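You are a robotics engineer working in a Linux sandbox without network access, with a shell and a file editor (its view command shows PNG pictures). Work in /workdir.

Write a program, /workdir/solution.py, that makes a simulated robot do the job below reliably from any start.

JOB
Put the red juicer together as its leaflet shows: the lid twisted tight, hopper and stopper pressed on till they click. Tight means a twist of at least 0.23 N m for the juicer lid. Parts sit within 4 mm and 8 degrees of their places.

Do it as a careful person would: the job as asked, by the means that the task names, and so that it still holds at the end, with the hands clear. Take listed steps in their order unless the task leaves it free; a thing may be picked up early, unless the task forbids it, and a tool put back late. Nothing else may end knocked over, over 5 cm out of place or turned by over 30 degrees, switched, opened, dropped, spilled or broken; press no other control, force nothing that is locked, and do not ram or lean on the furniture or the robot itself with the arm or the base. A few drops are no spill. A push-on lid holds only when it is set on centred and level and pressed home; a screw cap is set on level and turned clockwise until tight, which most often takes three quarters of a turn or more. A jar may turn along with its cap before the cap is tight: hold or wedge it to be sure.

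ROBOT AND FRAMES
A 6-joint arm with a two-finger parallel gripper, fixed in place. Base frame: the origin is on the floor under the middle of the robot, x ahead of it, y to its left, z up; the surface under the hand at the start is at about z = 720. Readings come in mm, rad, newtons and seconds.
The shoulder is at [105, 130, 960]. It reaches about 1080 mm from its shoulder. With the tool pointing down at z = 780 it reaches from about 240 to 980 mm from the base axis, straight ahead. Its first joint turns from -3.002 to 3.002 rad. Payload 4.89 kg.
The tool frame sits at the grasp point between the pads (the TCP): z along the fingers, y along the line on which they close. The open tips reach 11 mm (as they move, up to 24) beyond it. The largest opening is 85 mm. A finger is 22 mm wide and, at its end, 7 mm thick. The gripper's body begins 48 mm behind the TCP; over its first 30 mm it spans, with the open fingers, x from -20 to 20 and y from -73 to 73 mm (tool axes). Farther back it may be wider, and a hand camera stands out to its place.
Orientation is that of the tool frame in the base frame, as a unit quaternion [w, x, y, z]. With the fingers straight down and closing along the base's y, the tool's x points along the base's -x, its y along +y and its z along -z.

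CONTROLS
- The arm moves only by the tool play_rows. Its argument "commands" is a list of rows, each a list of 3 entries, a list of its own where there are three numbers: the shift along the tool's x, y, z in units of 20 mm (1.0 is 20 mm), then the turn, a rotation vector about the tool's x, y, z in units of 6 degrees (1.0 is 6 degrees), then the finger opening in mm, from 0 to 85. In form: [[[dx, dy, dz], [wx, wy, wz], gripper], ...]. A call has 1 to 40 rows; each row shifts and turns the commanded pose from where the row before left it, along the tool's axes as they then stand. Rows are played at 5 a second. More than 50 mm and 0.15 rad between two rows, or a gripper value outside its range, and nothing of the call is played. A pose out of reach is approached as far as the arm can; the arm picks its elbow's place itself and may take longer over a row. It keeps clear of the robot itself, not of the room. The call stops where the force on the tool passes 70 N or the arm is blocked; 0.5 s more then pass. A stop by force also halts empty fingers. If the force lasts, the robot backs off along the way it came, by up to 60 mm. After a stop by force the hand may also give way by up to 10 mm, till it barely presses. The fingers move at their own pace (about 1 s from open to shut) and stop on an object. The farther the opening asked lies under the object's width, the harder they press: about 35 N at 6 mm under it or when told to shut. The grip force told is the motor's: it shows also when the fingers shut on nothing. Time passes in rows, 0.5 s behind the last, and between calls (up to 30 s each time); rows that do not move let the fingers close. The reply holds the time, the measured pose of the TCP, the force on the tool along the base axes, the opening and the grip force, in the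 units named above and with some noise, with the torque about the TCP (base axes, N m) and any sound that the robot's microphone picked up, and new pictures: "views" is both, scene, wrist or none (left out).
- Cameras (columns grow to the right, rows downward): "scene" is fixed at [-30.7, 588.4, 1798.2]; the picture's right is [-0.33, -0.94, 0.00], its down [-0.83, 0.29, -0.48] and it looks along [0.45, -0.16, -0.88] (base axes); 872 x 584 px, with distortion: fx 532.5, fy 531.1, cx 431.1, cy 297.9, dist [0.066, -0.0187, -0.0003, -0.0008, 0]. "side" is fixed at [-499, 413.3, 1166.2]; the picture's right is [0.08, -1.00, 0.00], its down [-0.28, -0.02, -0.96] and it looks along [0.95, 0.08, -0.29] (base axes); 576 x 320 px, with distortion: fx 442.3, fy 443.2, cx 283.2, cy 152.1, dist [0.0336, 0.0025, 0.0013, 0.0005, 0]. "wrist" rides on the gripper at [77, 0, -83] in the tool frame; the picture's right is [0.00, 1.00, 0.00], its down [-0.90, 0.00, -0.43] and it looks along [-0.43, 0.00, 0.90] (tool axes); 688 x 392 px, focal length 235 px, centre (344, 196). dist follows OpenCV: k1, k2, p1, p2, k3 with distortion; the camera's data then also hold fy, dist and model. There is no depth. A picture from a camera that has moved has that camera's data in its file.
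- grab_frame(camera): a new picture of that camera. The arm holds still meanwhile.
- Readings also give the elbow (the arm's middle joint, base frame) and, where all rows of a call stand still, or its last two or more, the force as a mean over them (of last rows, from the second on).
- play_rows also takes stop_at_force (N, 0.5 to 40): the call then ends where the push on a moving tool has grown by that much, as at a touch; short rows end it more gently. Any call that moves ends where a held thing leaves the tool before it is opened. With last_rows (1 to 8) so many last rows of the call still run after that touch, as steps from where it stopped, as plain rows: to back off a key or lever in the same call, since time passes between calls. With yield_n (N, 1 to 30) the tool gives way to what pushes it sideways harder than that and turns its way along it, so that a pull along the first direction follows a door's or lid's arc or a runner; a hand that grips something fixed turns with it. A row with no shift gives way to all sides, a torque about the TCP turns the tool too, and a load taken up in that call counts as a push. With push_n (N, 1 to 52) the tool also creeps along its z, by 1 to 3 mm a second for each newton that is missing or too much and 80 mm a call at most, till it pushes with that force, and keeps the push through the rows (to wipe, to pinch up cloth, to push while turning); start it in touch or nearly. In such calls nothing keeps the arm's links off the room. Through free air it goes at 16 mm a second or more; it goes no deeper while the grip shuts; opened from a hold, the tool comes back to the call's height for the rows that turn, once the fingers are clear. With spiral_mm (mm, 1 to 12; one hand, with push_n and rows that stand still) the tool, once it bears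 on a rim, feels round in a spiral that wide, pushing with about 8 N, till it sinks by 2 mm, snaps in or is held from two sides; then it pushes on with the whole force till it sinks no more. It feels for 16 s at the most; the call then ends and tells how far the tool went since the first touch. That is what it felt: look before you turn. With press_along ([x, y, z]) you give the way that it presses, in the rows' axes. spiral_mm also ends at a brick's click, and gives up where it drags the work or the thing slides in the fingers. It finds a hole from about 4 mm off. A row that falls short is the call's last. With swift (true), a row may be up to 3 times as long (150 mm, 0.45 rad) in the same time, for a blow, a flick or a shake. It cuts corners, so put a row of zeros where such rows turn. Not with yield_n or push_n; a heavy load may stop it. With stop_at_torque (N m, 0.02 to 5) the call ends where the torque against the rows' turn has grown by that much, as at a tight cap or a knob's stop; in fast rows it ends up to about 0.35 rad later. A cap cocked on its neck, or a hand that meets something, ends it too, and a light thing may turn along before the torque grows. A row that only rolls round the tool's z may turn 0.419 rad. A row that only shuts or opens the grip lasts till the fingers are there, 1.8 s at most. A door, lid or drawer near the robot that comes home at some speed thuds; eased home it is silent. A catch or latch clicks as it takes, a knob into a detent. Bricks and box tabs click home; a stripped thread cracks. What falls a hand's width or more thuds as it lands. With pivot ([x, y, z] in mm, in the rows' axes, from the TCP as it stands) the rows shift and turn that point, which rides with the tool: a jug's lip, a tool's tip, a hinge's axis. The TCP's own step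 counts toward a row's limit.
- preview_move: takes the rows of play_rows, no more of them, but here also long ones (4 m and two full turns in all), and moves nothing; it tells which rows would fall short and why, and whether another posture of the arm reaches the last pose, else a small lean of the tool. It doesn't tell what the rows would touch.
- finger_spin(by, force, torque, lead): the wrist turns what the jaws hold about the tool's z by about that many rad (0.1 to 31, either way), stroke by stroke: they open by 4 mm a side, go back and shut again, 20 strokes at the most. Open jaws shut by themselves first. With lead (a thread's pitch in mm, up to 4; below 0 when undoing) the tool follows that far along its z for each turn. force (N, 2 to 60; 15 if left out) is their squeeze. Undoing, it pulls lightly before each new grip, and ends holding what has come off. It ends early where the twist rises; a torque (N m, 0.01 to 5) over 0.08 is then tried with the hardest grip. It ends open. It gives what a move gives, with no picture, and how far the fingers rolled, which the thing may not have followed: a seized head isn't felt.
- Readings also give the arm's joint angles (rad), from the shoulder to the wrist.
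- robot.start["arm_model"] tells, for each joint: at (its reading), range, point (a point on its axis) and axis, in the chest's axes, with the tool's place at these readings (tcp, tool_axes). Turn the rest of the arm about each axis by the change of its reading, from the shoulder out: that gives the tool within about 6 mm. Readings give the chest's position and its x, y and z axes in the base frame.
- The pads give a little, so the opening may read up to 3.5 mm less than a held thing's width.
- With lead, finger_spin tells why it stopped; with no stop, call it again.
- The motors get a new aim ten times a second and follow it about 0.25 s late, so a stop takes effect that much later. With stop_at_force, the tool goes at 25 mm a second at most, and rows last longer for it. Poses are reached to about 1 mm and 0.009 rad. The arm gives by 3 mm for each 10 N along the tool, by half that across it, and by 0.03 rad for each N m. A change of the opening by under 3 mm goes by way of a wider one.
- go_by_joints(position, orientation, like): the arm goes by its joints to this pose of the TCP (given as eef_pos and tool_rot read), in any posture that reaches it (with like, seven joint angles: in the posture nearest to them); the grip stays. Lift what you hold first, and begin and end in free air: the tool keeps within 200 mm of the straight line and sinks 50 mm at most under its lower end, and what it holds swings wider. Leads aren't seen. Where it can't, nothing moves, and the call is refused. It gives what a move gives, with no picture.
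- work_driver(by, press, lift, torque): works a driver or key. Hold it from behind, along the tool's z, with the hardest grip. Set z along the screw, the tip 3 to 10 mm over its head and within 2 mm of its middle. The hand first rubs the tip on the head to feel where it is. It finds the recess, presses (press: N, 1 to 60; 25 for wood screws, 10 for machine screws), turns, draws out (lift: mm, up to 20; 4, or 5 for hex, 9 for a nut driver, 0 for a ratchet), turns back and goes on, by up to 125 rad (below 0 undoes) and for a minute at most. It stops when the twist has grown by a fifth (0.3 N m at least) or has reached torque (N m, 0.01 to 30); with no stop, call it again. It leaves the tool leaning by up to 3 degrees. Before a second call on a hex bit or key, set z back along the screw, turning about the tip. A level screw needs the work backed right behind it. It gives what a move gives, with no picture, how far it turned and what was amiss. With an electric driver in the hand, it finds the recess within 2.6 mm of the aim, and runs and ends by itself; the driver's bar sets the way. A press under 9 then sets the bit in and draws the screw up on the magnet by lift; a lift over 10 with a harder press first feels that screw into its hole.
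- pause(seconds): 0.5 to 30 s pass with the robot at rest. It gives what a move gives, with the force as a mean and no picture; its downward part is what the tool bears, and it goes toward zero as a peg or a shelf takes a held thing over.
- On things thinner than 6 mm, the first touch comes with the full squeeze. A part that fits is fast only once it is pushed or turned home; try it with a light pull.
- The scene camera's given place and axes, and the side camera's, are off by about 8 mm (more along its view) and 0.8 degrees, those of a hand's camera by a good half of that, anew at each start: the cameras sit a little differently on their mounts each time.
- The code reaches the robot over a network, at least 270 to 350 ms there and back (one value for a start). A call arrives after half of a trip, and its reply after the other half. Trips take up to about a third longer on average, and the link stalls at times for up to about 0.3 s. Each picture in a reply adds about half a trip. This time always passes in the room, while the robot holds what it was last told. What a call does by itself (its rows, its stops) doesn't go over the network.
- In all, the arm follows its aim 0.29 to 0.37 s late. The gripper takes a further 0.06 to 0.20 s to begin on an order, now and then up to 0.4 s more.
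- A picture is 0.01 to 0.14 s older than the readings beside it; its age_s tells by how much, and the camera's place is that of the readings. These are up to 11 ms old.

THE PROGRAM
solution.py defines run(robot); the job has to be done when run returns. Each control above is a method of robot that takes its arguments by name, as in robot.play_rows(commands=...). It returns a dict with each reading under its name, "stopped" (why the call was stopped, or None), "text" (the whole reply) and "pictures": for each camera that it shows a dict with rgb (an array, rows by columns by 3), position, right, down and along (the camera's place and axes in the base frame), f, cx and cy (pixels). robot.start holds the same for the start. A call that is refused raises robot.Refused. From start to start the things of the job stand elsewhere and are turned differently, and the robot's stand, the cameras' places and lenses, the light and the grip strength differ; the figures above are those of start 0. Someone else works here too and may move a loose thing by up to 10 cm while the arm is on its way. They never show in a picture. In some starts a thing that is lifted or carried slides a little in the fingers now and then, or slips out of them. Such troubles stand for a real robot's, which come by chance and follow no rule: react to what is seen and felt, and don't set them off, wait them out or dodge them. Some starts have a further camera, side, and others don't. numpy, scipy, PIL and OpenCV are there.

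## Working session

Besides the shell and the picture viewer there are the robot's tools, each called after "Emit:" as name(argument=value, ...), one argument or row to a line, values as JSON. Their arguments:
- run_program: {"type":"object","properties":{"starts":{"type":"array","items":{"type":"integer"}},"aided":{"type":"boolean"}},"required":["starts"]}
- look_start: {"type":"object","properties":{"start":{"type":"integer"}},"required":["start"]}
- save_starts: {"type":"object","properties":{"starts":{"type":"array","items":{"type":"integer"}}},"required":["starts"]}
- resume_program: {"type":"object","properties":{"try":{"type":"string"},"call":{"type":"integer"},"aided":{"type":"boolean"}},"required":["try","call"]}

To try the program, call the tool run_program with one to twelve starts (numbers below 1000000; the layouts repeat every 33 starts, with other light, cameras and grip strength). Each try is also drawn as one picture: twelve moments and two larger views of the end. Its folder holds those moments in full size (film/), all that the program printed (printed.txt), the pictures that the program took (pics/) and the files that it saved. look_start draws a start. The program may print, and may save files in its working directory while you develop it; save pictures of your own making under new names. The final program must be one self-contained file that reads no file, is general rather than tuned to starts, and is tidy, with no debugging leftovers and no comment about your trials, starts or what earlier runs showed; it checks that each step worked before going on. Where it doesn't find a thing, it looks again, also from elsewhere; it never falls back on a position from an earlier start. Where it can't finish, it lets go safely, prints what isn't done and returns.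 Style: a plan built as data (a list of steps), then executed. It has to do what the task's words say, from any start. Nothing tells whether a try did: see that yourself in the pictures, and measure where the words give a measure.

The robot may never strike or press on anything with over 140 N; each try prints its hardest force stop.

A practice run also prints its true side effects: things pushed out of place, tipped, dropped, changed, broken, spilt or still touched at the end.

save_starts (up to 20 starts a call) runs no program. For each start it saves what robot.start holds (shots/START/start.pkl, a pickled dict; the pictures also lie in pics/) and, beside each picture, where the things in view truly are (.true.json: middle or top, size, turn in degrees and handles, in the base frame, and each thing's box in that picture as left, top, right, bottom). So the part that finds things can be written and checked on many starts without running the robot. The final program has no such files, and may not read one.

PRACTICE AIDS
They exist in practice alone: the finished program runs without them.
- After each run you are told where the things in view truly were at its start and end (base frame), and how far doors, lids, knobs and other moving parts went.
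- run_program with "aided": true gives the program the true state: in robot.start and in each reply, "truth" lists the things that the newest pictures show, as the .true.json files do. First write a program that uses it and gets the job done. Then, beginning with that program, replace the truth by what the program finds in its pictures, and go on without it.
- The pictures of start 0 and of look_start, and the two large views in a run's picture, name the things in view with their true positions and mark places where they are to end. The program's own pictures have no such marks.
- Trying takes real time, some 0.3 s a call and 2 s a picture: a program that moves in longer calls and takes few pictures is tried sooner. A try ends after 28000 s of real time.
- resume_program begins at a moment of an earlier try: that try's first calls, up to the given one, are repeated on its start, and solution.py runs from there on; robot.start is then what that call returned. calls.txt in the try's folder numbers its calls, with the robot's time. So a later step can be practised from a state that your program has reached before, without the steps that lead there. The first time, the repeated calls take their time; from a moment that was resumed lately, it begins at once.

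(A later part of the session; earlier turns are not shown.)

Emit:
run_program(
  starts=[196,197,198,199,200,201,202,203,204,205,208,223],
)

```text
start 196: the program ran to its end; ended at 833 s after 228 calls; force stops 0; side effects: none; picture: runs/032_start196/film.png
truly, at the start (base frame, mm): juice jug middle [823.0, -333.0, 772.0], turned -101.0 degrees; pulp cup middle [761.0, -516.0, 772.0], turned 140.0 degrees; froth sieve middle [564.0, -143.0, 736.0], turned -66.0 degrees; juicer bowl middle [853.0, 238.0, 762.0], turned -90.0 degrees; hub seal middle [550.0, -301.0, 725.0], turned -178.0 degrees; wiper frame middle [673.0, 381.0, 754.0], turned -156.0 degrees; strainer cone middle [955.0, -186.0, 762.0], turned -3.0 degrees; juicer auger middle [912.0, -48.0, 762.0], turned -85.0 degrees; food pusher middle [643.0, -287.0, 772.0], turned 173.0 degrees; juicer lid middle [616.0, 212.0, 770.0], turned 24.0 degrees; feed hopper middle [912.0, -563.0, 746.0], turned 70.0 degrees; drip stopper middle [647.0, -418.0, 739.0], turned 74.0 degrees; packing ring middle [653.0, -170.0, 733.0], turned 90.0 degrees
truly, at the end (base frame, mm): juice jug middle [787.0, -186.0, 782.0], turned 90.0 degrees; pulp cup middle [789.0, 46.0, 782.0], turned 90.0 degrees; froth sieve middle [788.0, -186.0, 825.0], turned -90.0 degrees; juicer bowl middle [788.0, -72.0, 897.0], turned -89.0 degrees; hub seal middle [788.0, -70.0, 873.0], turned -179.0 degrees; wiper frame middle [788.0, -71.0, 894.0], turned -155.0 degrees; strainer cone middle [788.0, -70.0, 905.0], turned -2.0 degrees; juicer auger middle [788.0, -70.0, 912.0], turned -84.0 degrees; food pusher middle [788.0, -70.0, 1003.0], turned 173.0 degrees; juicer lid middle [788.0, -70.0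, 961.0], turned -65.0 degrees; feed hopper middle [788.0, -70.0, 1012.0], turned 71.0 degrees; drip stopper middle [789.0, -166.0, 886.0], turned -180.0 degrees
#37 the arm was stopped on its way (stopped in row 13: the held thing left
#228 The juicer is put together.

start 197: the program ran to its end; ended at 1027 s after 277 calls; force stops 0; side effects: none; picture: runs/032_start197/film.png
truly, at the start (base frame, mm): juice jug middle [845.0, 132.0, 772.0], turned -140.0 degrees; pulp cup middle [877.0, 486.0, 772.0], turned -140.0 degrees; froth sieve middle [502.0, 421.0, 739.0], turned 36.0 degrees; juicer bowl middle [506.0, 771.0, 762.0], turned -45.0 degrees; hub seal middle [595.0, 207.0, 725.0], turned 165.0 degrees; wiper frame middle [235.0, 801.0, 752.0], turned 119.0 degrees; strainer cone middle [808.0, 252.0, 765.0], turned -57.0 degrees; juicer auger middle [443.0, 496.0, 762.0], turned -144.0 degrees; food pusher middle [779.0, 675.0, 741.0], turned -23.0 degrees; juicer lid middle [416.0, 635.0, 770.0], turned -45.0 degrees; feed hopper middle [1086.0, 299.0, 748.0], turned -34.0 degrees; drip stopper middle [714.0, 214.0, 739.0], turned -119.0 degrees; packing ring middle [653.0, 342.0, 733.0], turned 135.0 degrees
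truly, at the end (base frame, mm): juice jug middle [759.0, 426.0, 782.0], turned 135.0 degrees; pulp cup middle [596.0, 591.0, 782.0], turned 135.0 degrees; froth sieve middle [758.0, 426.0, 825.0], turned -44.0 degrees; juicer bowl middle [679.0, 507.0, 897.0], turned -44.0 degrees; hub seal middle [677.0, 508.0, 873.0], turned 165.0 degrees; wiper frame middle [676.0, 508.0, 894.0], turned 121.0 degrees; strainer cone middle [678.0, 507.0, 905.0], turned -42.0 degrees; juicer auger middle [677.0, 508.0, 912.0], turned -160.0 degrees; food pusher middle [678.0, 507.0, 1003.0], turned -26.0 degrees; juicer lid middle [677.0, 508.0, 961.0], turned -179.0 degrees; feed hopper middle [677.0, 508.0, 1012.0], turned -33.0 degrees; drip stopper middle [746.0, 441.0, 886.0], turned -16.0 degrees
truly, parts that move: brown box left bottom flap turns from 90 (shut) to 0 (open) degrees: 0 at the start, 0 to 0 on the way, 0 at the end; brown box back bottom flap turns from 90 (shut) to 0 (open) degrees: 0 at the start, 0 to 0 on the way, 0 at the end
#19 aside pusher
#81 the arm was stopped on its way (stopped in row 1: the held thing left 
#95 the bowl has slipped out
#191 the arm was stopped on its way (stopped in row 8: the held thing left 
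#277 The juicer is put together.

start 198: the program ran to its end; ended at 820 s after 229 calls; force stops 0; side effects: none; picture: runs/032_start198/film.png
truly, at the start (base frame, mm): juice jug middle [598.0, 168.0, 772.0], turned 120.0 degrees; pulp cup middle [664.0, 32.0, 772.0], turned -67.0 degrees; froth sieve middle [409.0, 267.0, 738.0], turned 20.0 degrees; juicer bowl middle [400.0, 665.0, 762.0], turned -45.0 degrees; hub seal middle [762.0, 366.0, 733.0], turned 41.0 degrees; wiper frame middle [165.0, 616.0, 754.0], turned -132.0 degrees; strainer cone middle [877.0, 317.0, 762.0], turned 128.0 degrees; juicer auger middle [470.0, 181.0, 758.0], turned 127.0 degrees; food pusher middle [368.0, 358.0, 772.0], turned -3.0 degrees; juicer lid middle [293.0, 500.0, 770.0], turned 73.0 degrees; feed hopper middle [999.0, 165.0, 747.0], turned 130.0 degrees; drip stopper middle [780.0, 69.0, 739.0], turned 14.0 degrees; packing ring middle [547.0, 235.0, 733.0], turned 135.0 degrees; juicer base middle [571.0, 402.0, 815.0], turned -45.0 degrees; oak board middle [540.0, 384.0, 724.0], turned -45.0 degrees
truly, at the end (base frame, mm): juice jug middle [653.0, 321.0, 782.0], turned -45.0 degrees; pulp cup middle [490.0, 482.0, 782.0], turned 135.0 degrees; froth sieve middle [653.0, 322.0, 825.0], turned -45.0 degrees; juicer bowl middle [573.0, 400.0, 897.0], turned -44.0 degrees; hub seal middle [571.0, 401.0, 873.0], turned 40.0 degrees; wiper frame middle [572.0, 400.0, 894.0], turned -128.0 degrees; strainer cone middle [571.0, 400.0, 905.0], turned 130.0 degrees; juicer auger middle [571.0, 401.0, 912.0], turned 129.0 degrees; food pusher middle [570.0, 401.0, 1003.0], turned -4.0 degrees; juicer lid middle [571.0, 401.0,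 962.0], turned -15.0 degrees; feed hopper middle [571.0, 401.0, 1012.0], turned 129.0 degrees; drip stopper middle [640.0, 334.0, 886.0], turned 118.0 degrees
#48 the froth sieve is no longer where it was
#229 The juicer is put together.

start 199: the program ran to its end; ended at 812 s after 234 calls; force stops 0; side effects: none; picture: runs/032_start199/film.png
truly, at the start (base frame, mm): juice jug middle [610.0, 198.0, 770.0], turned -168.0 degrees; pulp cup middle [800.0, 293.0, 772.0], turned -137.0 degrees; froth sieve middle [384.0, 419.0, 736.0], turned -129.0 degrees; juicer bowl middle [344.0, 841.0, 762.0], turned 140.0 degrees; hub seal middle [700.0, 591.0, 733.0], turned -9.0 degrees; wiper frame middle [92.0, 803.0, 754.0], turned -23.0 degrees; strainer cone middle [721.0, 390.0, 765.0], turned 161.0 degrees; juicer auger middle [275.0, 532.0, 759.0], turned -91.0 degrees; food pusher middle [437.0, 283.0, 764.0], turned -8.0 degrees; juicer lid middle [243.0, 691.0, 770.0], turned 140.0 degrees; feed hopper middle [948.0, 371.0, 747.0], turned -115.0 degrees; drip stopper middle [525.0, 733.0, 739.0], turned 32.0 degrees
truly, at the end (base frame, mm): juice jug middle [618.0, 497.0, 782.0], turned 135.0 degrees; pulp cup middle [455.0, 659.0, 782.0], turned 135.0 degrees; froth sieve middle [618.0, 498.0, 825.0], turned 135.0 degrees; juicer bowl middle [537.0, 577.0, 897.0], turned -45.0 degrees; wiper frame middle [535.0, 578.0, 894.0], turned -43.0 degrees; strainer cone middle [537.0, 578.0, 905.0], turned 162.0 degrees; juicer auger middle [536.0, 578.0, 912.0], turned -99.0 degrees; food pusher middle [536.0, 577.0, 1003.0], turned -8.0 degrees; juicer lid middle [536.0, 578.0, 961.0], turned 50.0 degrees; feed hopper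 middle [536.0, 578.0, 1012.0], turned -117.0 degrees; drip stopper middle [604.0, 511.0, 886.0], turned 167.0 degrees
#17 aside stopper
#234 The juicer is put together.

start 200: the program ran to its end; ended at 2265 s after 364 calls; force stops 0; side effects: none; picture: runs/032_start200/film.png
truly, at the start (base frame, mm): juice jug middle [720.0, 228.0, 772.0], turned 126.0 degrees; pulp cup middle [543.0, 303.0, 772.0], turned -59.0 degrees; froth sieve middle [339.0, 298.0, 731.0], turned 80.0 degrees; juicer bowl middle [329.0, 807.0, 762.0], turned -45.0 degrees; hub seal middle [495.0, 208.0, 725.0], turned 120.0 degrees; wiper frame middle [97.0, 865.0, 753.0], turned -112.0 degrees; strainer cone middle [745.0, 526.0, 762.0], turned 115.0 degrees; juicer auger middle [244.0, 399.0, 754.0], turned 144.0 degrees; food pusher middle [705.0, 600.0, 742.0], turned 148.0 degrees; juicer lid middle [191.0, 621.0, 770.0], turned -77.0 degrees; feed hopper middle [840.0, 276.0, 750.0], turned -112.0 degrees; drip stopper middle [756.0, 400.0, 739.0], turned 42.0 degrees; juicer base middle [501.0, 543.0, 815.0], turned -45.0 degrees
truly, at the end (base frame, mm): juice jug middle [582.0, 462.0, 782.0], turned -44.0 degrees; pulp cup middle [420.0, 624.0, 782.0], turned 135.0 degrees; froth sieve middle [467.0, 398.0, 745.0], turned 180.0 degrees; juicer bowl middle [329.0, 807.0, 762.0], turned -45.0 degrees; hub seal middle [495.0, 208.0, 725.0], turned 120.0 degrees; wiper frame middle [97.0, 865.0, 753.0], turned -112.0 degrees; strainer cone middle [745.0, 526.0, 762.0], turned 115.0 degrees; juicer auger middle [244.0, 399.0, 754.0], turned 144.0 degrees; food pusher middle [705.0, 600.0, 742.0], turned 148.0 degrees; juicer lid middle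 [191.0, 621.0, 770.0], turned -77.0 degrees; feed hopper middle [840.0, 276.0, 750.0], turned -112.0 degrees; drip stopper middle [756.0, 400.0, 739.0], turned 42.0 degrees
#56 the arm was stopped on its way (stopped in row 17: the held thing left
#108 the froth sieve is nowhere to be seen
#149 the froth sieve is nowhere to be seen
#196 the froth sieve is nowhere to be seen
#237 the froth sieve is nowhere to be seen
#278 the froth sieve is nowhere to be seen
#321 the froth sieve is nowhere to be seen
#362 the froth sieve is nowhere to be seen
#363 Giving up: the froth sieve is nowhere to be seen.
#364 Not done: froth sieve, bowl, hub seal, wiper frame, strainer, auger, l

start 201: the program ran to its end; ended at 2008 s after 425 calls; force stops 0; side effects: none; picture: runs/032_start201/film.png
truly, at the start (base frame, mm): juice jug middle [689.0, 594.0, 768.0], turned -22.0 degrees; pulp cup middle [645.0, 168.0, 772.0], turned -116.0 degrees; froth sieve middle [501.0, 228.0, 736.0], turned -108.0 degrees; juicer bowl middle [329.0, 807.0, 762.0], turned -45.0 degrees; hub seal middle [424.0, 399.0, 733.0], turned -121.0 degrees; wiper frame middle [83.0, 824.0, 754.0], turned 41.0 degrees; strainer cone middle [738.0, 405.0, 765.0], turned -45.0 degrees; juicer auger middle [589.0, 665.0, 759.0], turned 63.0 degrees; food pusher middle [148.0, 478.0, 764.0], turned 132.0 degrees; juicer lid middle [251.0, 664.0, 770.0], turned 53.0 degrees; feed hopper middle [890.0, 316.0, 750.0], turned -69.0 degrees; drip stopper middle [600.0, 361.0, 739.0], turned 50.0 degrees; packing ring middle [476.0, 377.0, 733.0], turned 135.0 degrees
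truly, at the end (base frame, mm): juice jug middle [583.0, 460.0, 782.0], turned 135.0 degrees; pulp cup middle [419.0, 623.0, 782.0], turned 136.0 degrees; froth sieve middle [583.0, 459.0, 825.0], turned -44.0 degrees; juicer bowl middle [502.0, 541.0, 897.0], turned -45.0 degrees; hub seal middle [501.0, 543.0, 873.0], turned -130.0 degrees; wiper frame middle [502.0, 542.0, 894.0], turned 39.0 degrees; strainer cone middle [501.0, 544.0, 905.0], turned -46.0 degrees; juicer auger middle [614.0, 731.0, 749.0], turned 134.0 degrees; food pusher middle [148.0, 478.0, 764.0], turned 132.0 degrees; juicer lid middle [251.0, 664.0, 770.0], turned 53.0 degrees; feed hopper middle [890.0, 316.0, 750.0], turned -69.0 degrees; drip stopper middle [600.0, 361.0, 739.0], turned 50.0 degrees
#132 the arm was stopped on its way (stopped in row 9: the held thing left 
#177 the auger is nowhere to be seen
#218 the auger is nowhere to be seen
#259 the auger is nowhere to be seen
#300 the auger is nowhere to be seen
#341 the auger is nowhere to be seen
#382 the auger is nowhere to be seen
#423 the auger is nowhere to be seen
#424 Giving up: the auger is nowhere to be seen.
#425 Not done: auger, lid, hopper, pusher, stopper

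start 202: the program ran to its end; ended at 800 s after 225 calls; force stops 0; side effects: none; picture: runs/032_start202/film.png
truly, at the start (base frame, mm): juice jug middle [833.0, -136.0, 771.0], turned -34.0 degrees; pulp cup middle [597.0, -479.0, 772.0], turned 169.0 degrees; froth sieve middle [668.0, -333.0, 739.0], turned -73.0 degrees; juicer bowl middle [753.0, 238.0, 762.0], turned -90.0 degrees; hub seal middle [437.0, -12.0, 725.0], turned -71.0 degrees; wiper frame middle [600.0, 378.0, 754.0], turned 83.0 degrees; strainer cone middle [843.0, -330.0, 762.0], turned 145.0 degrees; juicer auger middle [438.0, -158.0, 754.0], turned -28.0 degrees; food pusher middle [525.0, -355.0, 772.0], turned -164.0 degrees; juicer lid middle [507.0, 191.0, 770.0], turned -11.0 degrees; feed hopper middle [808.0, -538.0, 748.0], turned -21.0 degrees; drip stopper middle [563.0, 31.0, 739.0], turned -40.0 degrees; juicer base middle [688.0, -70.0, 815.0], turned -90.0 degrees
truly, at the end (base frame, mm): juice jug middle [689.0, -186.0, 782.0], turned -90.0 degrees; pulp cup middle [687.0, 44.0, 782.0], turned 90.0 degrees; froth sieve middle [689.0, -187.0, 825.0], turned -90.0 degrees; juicer bowl middle [688.0, -72.0, 897.0], turned -89.0 degrees; hub seal middle [689.0, -70.0, 873.0], turned -71.0 degrees; wiper frame middle [689.0, -71.0, 894.0], turned 84.0 degrees; strainer cone middle [688.0, -70.0, 905.0], turned 146.0 degrees; juicer auger middle [688.0, -70.0, 912.0], turned -28.0 degrees; food pusher middle [688.0, -71.0, 1003.0], turned -164.0 degrees; juicer lid middle [688.0, -70.0, 962.0], turned -115.0 degrees; feed hopper middle [688.0, -70.0, 1012.0], turned -22.0 degrees; drip stopper middle [690.0, -166.0, 886.0], turned 35.0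 degrees; juicer base middle [688.0, -70.0, 815.0], turned -90.0 degrees; packing ring middle [553.0, -170.0, 733.0], turned 90.0 degrees; oak board middle [653.0, -60.0, 724.0], turned -90.0 degrees
#225 The juicer is put together.

start 203: the program ran to its end; ended at 1000 s after 271 calls; force stops 0; side effects: none; picture: runs/032_start203/film.png
truly, at the start (base frame, mm): juice jug middle [613.0, 278.0, 772.0], turned -155.0 degrees; pulp cup middle [723.0, 236.0, 772.0], turned -64.0 degrees; froth sieve middle [723.0, 571.0, 739.0], turned 57.0 degrees; juicer bowl middle [329.0, 878.0, 762.0], turned -45.0 degrees; hub seal middle [201.0, 604.0, 729.0], turned -35.0 degrees; wiper frame middle [77.0, 933.0, 752.0], turned 22.0 degrees; strainer cone middle [677.0, 433.0, 765.0], turned -115.0 degrees; juicer auger middle [343.0, 469.0, 760.0], turned -139.0 degrees; food pusher middle [418.0, 338.0, 741.0], turned 131.0 degrees; juicer lid middle [163.0, 729.0, 770.0], turned -117.0 degrees; feed hopper middle [906.0, 405.0, 749.0], turned 63.0 degrees; drip stopper middle [359.0, 568.0, 739.0], turned 83.0 degrees
truly, at the end (base frame, mm): juice jug middle [583.0, 533.0, 782.0], turned 135.0 degrees; pulp cup middle [419.0, 695.0, 782.0], turned 135.0 degrees; froth sieve middle [583.0, 534.0, 825.0], turned -45.0 degrees; juicer bowl middle [501.0, 613.0, 897.0], turned -46.0 degrees; hub seal middle [500.0, 615.0, 873.0], turned -69.0 degrees; wiper frame middle [499.0, 613.0, 894.0], turned 21.0 degrees; strainer cone middle [501.0, 613.0, 905.0], turned 132.0 degrees; juicer auger middle [501.0, 614.0, 912.0], turned -114.0 degrees; food pusher middle [499.0, 614.0, 1003.0], turned -92.0 degrees; juicer lid middle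 [500.0, 614.0, 961.0], turned 152.0 degrees; feed hopper middle [500.0, 614.0, 1012.0], turned 62.0 degrees; drip stopper middle [567.0, 545.0, 886.0], turned 173.0 degrees
#90 the fingers missed the hub seal
#98 the hub seal has slipped out
#145 the arm was stopped on its way (stopped in row 9: the held thing left 
#271 The juicer is put together.

start 204: the program ran to its end; ended at 850 s after 229 calls; force stops 0; side effects: none; picture: runs/032_start204/film.png
truly, at the start (base frame, mm): juice jug middle [822.0, 474.0, 772.0], turned -134.0 degrees; pulp cup middle [914.0, 86.0, 772.0], turned -122.0 degrees; froth sieve middle [750.0, 89.0, 739.0], turned 163.0 degrees; juicer bowl middle [470.0, 736.0, 762.0], turned -45.0 degrees; hub seal middle [510.0, 184.0, 725.0], turned -90.0 degrees; wiper frame middle [255.0, 728.0, 754.0], turned -55.0 degrees; strainer cone middle [964.0, 356.0, 764.0], turned -100.0 degrees; juicer auger middle [518.0, 282.0, 759.0], turned 14.0 degrees; food pusher middle [511.0, 436.0, 772.0], turned -54.0 degrees; juicer lid middle [346.0, 516.0, 770.0], turned 68.0 degrees; feed hopper middle [1063.0, 219.0, 748.0], turned -2.0 degrees; drip stopper middle [446.0, 351.0, 731.0], turned -29.0 degrees; juicer base middle [642.0, 472.0, 815.0], turned -45.0 degrees; oak board middle [610.0, 455.0, 724.0], turned -45.0 degrees
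truly, at the end (base frame, mm): juice jug middle [722.0, 391.0, 782.0], turned -45.0 degrees; pulp cup middle [561.0, 553.0, 782.0], turned 135.0 degrees; froth sieve middle [723.0, 390.0, 825.0], turned -45.0 degrees; juicer bowl middle [643.0, 471.0, 897.0], turned -45.0 degrees; hub seal middle [642.0, 472.0, 873.0], turned -90.0 degrees; wiper frame middle [643.0, 472.0, 894.0], turned -55.0 degrees; strainer cone middle [642.0, 473.0, 905.0], turned -101.0 degrees; juicer auger middle [642.0, 472.0, 912.0], turned 15.0 degrees; food pusher middle [642.0, 473.0, 1003.0], turned -55.0 degrees; juicer lid middle [642.0, 472.0, 961.0], turned -21.0 degrees; feed hopper middle [642.0, 472.0, 1012.0], turned -4.0 degrees; drip stopper middle [710.0, 405.0, 886.0], turned 47.0 degrees
#19 aside pulp cup
#19 the pulp cup can't be gripped where it lies
#229 The juicer is put together.

start 205: the program ran to its end; ended at 898 s after 241 calls; force stops 0; side effects: none; picture: runs/032_start205/film.png
truly, at the start (base frame, mm): juice jug middle [431.0, 300.0, 770.0], turned -152.0 degrees; pulp cup middle [582.0, 158.0, 771.0], turned -141.0 degrees; froth sieve middle [519.0, 242.0, 739.0], turned -76.0 degrees; juicer bowl middle [329.0, 807.0, 762.0], turned -45.0 degrees; hub seal middle [312.0, 665.0, 733.0], turned -97.0 degrees; wiper frame middle [118.0, 805.0, 754.0], turned 128.0 degrees; strainer cone middle [766.0, 426.0, 765.0], turned 21.0 degrees; juicer auger middle [287.0, 357.0, 754.0], turned -127.0 degrees; food pusher middle [614.0, 586.0, 772.0], turned 120.0 degrees; juicer lid middle [158.0, 592.0, 770.0], turned -12.0 degrees; feed hopper middle [851.0, 191.0, 747.0], turned -26.0 degrees; drip stopper middle [240.0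, 503.0, 731.0], turned 126.0 degrees
truly, at the end (base frame, mm): juice jug middle [581.0, 462.0, 782.0], turned 134.0 degrees; pulp cup middle [418.0, 625.0, 782.0], turned 136.0 degrees; froth sieve middle [582.0, 463.0, 825.0], turned 135.0 degrees; juicer bowl middle [502.0, 542.0, 897.0], turned -45.0 degrees; hub seal middle [500.0, 543.0, 873.0], turned -98.0 degrees; wiper frame middle [499.0, 543.0, 894.0], turned 126.0 degrees; strainer cone middle [500.0, 544.0, 905.0], turned 23.0 degrees; juicer auger middle [501.0, 543.0, 912.0], turned -156.0 degrees; food pusher middle [501.0, 543.0, 1003.0], turned 134.0 degrees; juicer lid middle [500.0, 543.0, 962.0], turned -99.0 degrees; feed hopper middle [500.0, 543.0, 1012.0], turned 2.0 degrees; drip stopper middle [569.0, 476.0, 886.0], turned 172.0 degrees
#23 the arm was stopped on its way (stopped in row 9: the held thing left 
#35 the pulp cup is no longer where it was
#241 The juicer is put together.

start 208: the program ran to its end; ended at 869 s after 228 calls; force stops 0; side effects: none; picture: runs/032_start208/film.png
truly, at the start (base frame, mm): juice jug middle [568.0, 190.0, 768.0], turned -175.0 degrees; pulp cup middle [763.0, 125.0, 772.0], turned 133.0 degrees; froth sieve middle [385.0, 462.0, 739.0], turned 48.0 degrees; juicer bowl middle [435.0, 771.0, 762.0], turned -45.0 degrees; hub seal middle [714.0, 642.0, 725.0], turned 157.0 degrees; wiper frame middle [234.0, 853.0, 754.0], turned 23.0 degrees; strainer cone middle [708.0, 258.0, 765.0], turned 120.0 degrees; juicer auger middle [472.0, 297.0, 754.0], turned -106.0 degrees; food pusher middle [544.0, 381.0, 772.0], turned 138.0 degrees; juicer lid middle [301.0, 668.0, 770.0], turned -174.0 degrees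; feed hopper middle [858.0, 474.0, 746.0], turned -82.0 degrees; drip stopper middle [322.0, 492.0, 731.0], turned 158.0 degrees
truly, at the end (base frame, mm): juice jug middle [688.0, 426.0, 782.0], turned 134.0 degrees; pulp cup middle [525.0, 589.0, 782.0], turned -45.0 degrees; froth sieve middle [689.0, 426.0, 825.0], turned -46.0 degrees; juicer bowl middle [607.0, 507.0, 897.0], turned -44.0 degrees; hub seal middle [606.0, 508.0, 873.0], turned 161.0 degrees; wiper frame middle [607.0, 508.0, 894.0], turned 21.0 degrees; strainer cone middle [606.0, 509.0, 905.0], turned 122.0 degrees; juicer auger middle [606.0, 508.0, 912.0], turned -105.0 degrees; food pusher middle [605.0, 507.0, 1003.0], turned 139.0 degrees; juicer lid middle [606.0, 508.0, 961.0], turned 97.0 degrees; feed hopper middle [606.0, 508.0, 1012.0], turned -82.0 degrees; drip stopper middle [674.0, 441.0, 886.0], turned -141.0 degrees
truly, parts that move: brown box front bottom flap turns from 90 (shut) to 0 (open) degrees: 0 at the start, 0 to 0 on the way, 0 at the end; brown box left bottom flap turns from 90 (shut) to 0 (open) degrees: 0 at the start, 0 to 0 on the way, 0 at the end; brown box back bottom flap turns from 90 (shut) to 0 (open) degrees: 0 at the start, 0 to 0 on the way, 0 at the end
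#18 aside hub seal
#35 the pulp cup is no longer where it was
#228 The juicer is put together.

start 223: the program ran to its end; ended at 861 s after 237 calls; force stops 0; side effects: none; picture: runs/032_start223/film.png
truly, at the start (base frame, mm): juice jug middle [598.0, 656.0, 770.0], turned 54.0 degrees; pulp cup middle [634.0, 241.0, 772.0], turned -77.0 degrees; froth sieve middle [468.0, 330.0, 739.0], turned -62.0 degrees; juicer bowl middle [293.0, 842.0, 762.0], turned -45.0 degrees; hub seal middle [398.0, 491.0, 733.0], turned 52.0 degrees; wiper frame middle [9.0, 845.0, 753.0], turned -166.0 degrees; strainer cone middle [764.0, 458.0, 765.0], turned 96.0 degrees; juicer auger middle [288.0, 511.0, 762.0], turned -7.0 degrees; food pusher middle [220.0, 473.0, 742.0], turned -77.0 degrees; juicer lid middle [136.0, 601.0, 769.0], turned -77.0 degrees; feed hopper middle [856.0, 262.0, 747.0], turned 8.0 degrees; drip stopper middle [388.0, 378.0, 739.0], turned -176.0 degrees
truly, at the end (base frame, mm): juice jug middle [546.0, 497.0, 782.0], turned 135.0 degrees; pulp cup middle [384.0, 660.0, 782.0], turned 135.0 degrees; froth sieve middle [546.0, 497.0, 825.0], turned -45.0 degrees; juicer bowl middle [467.0, 577.0, 897.0], turned -45.0 degrees; hub seal middle [465.0, 579.0, 873.0], turned 52.0 degrees; wiper frame middle [466.0, 578.0, 894.0], turned -161.0 degrees; strainer cone middle [464.0, 578.0, 905.0], turned 96.0 degrees; juicer auger middle [465.0, 578.0, 912.0], turned 4.0 degrees; food pusher middle [465.0, 579.0, 1003.0], turned 17.0 degrees; juicer lid middle [465.0, 578.0, 961.0], turned -166.0 degrees; feed hopper middle [465.0, 578.0, 1012.0], turned 24.0 degrees; drip stopper middle [533.0, 510.0, 886.0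], turned -102.0 degrees
truly, parts that move: brown box front bottom flap turns from 90 (shut) to 0 (open) degrees: 0 at the start, 0 to 0 on the way, 0 at the end
#34 the juice jug is no longer where it was
#87 aside hub seal
#237 The juicer is put together.
```

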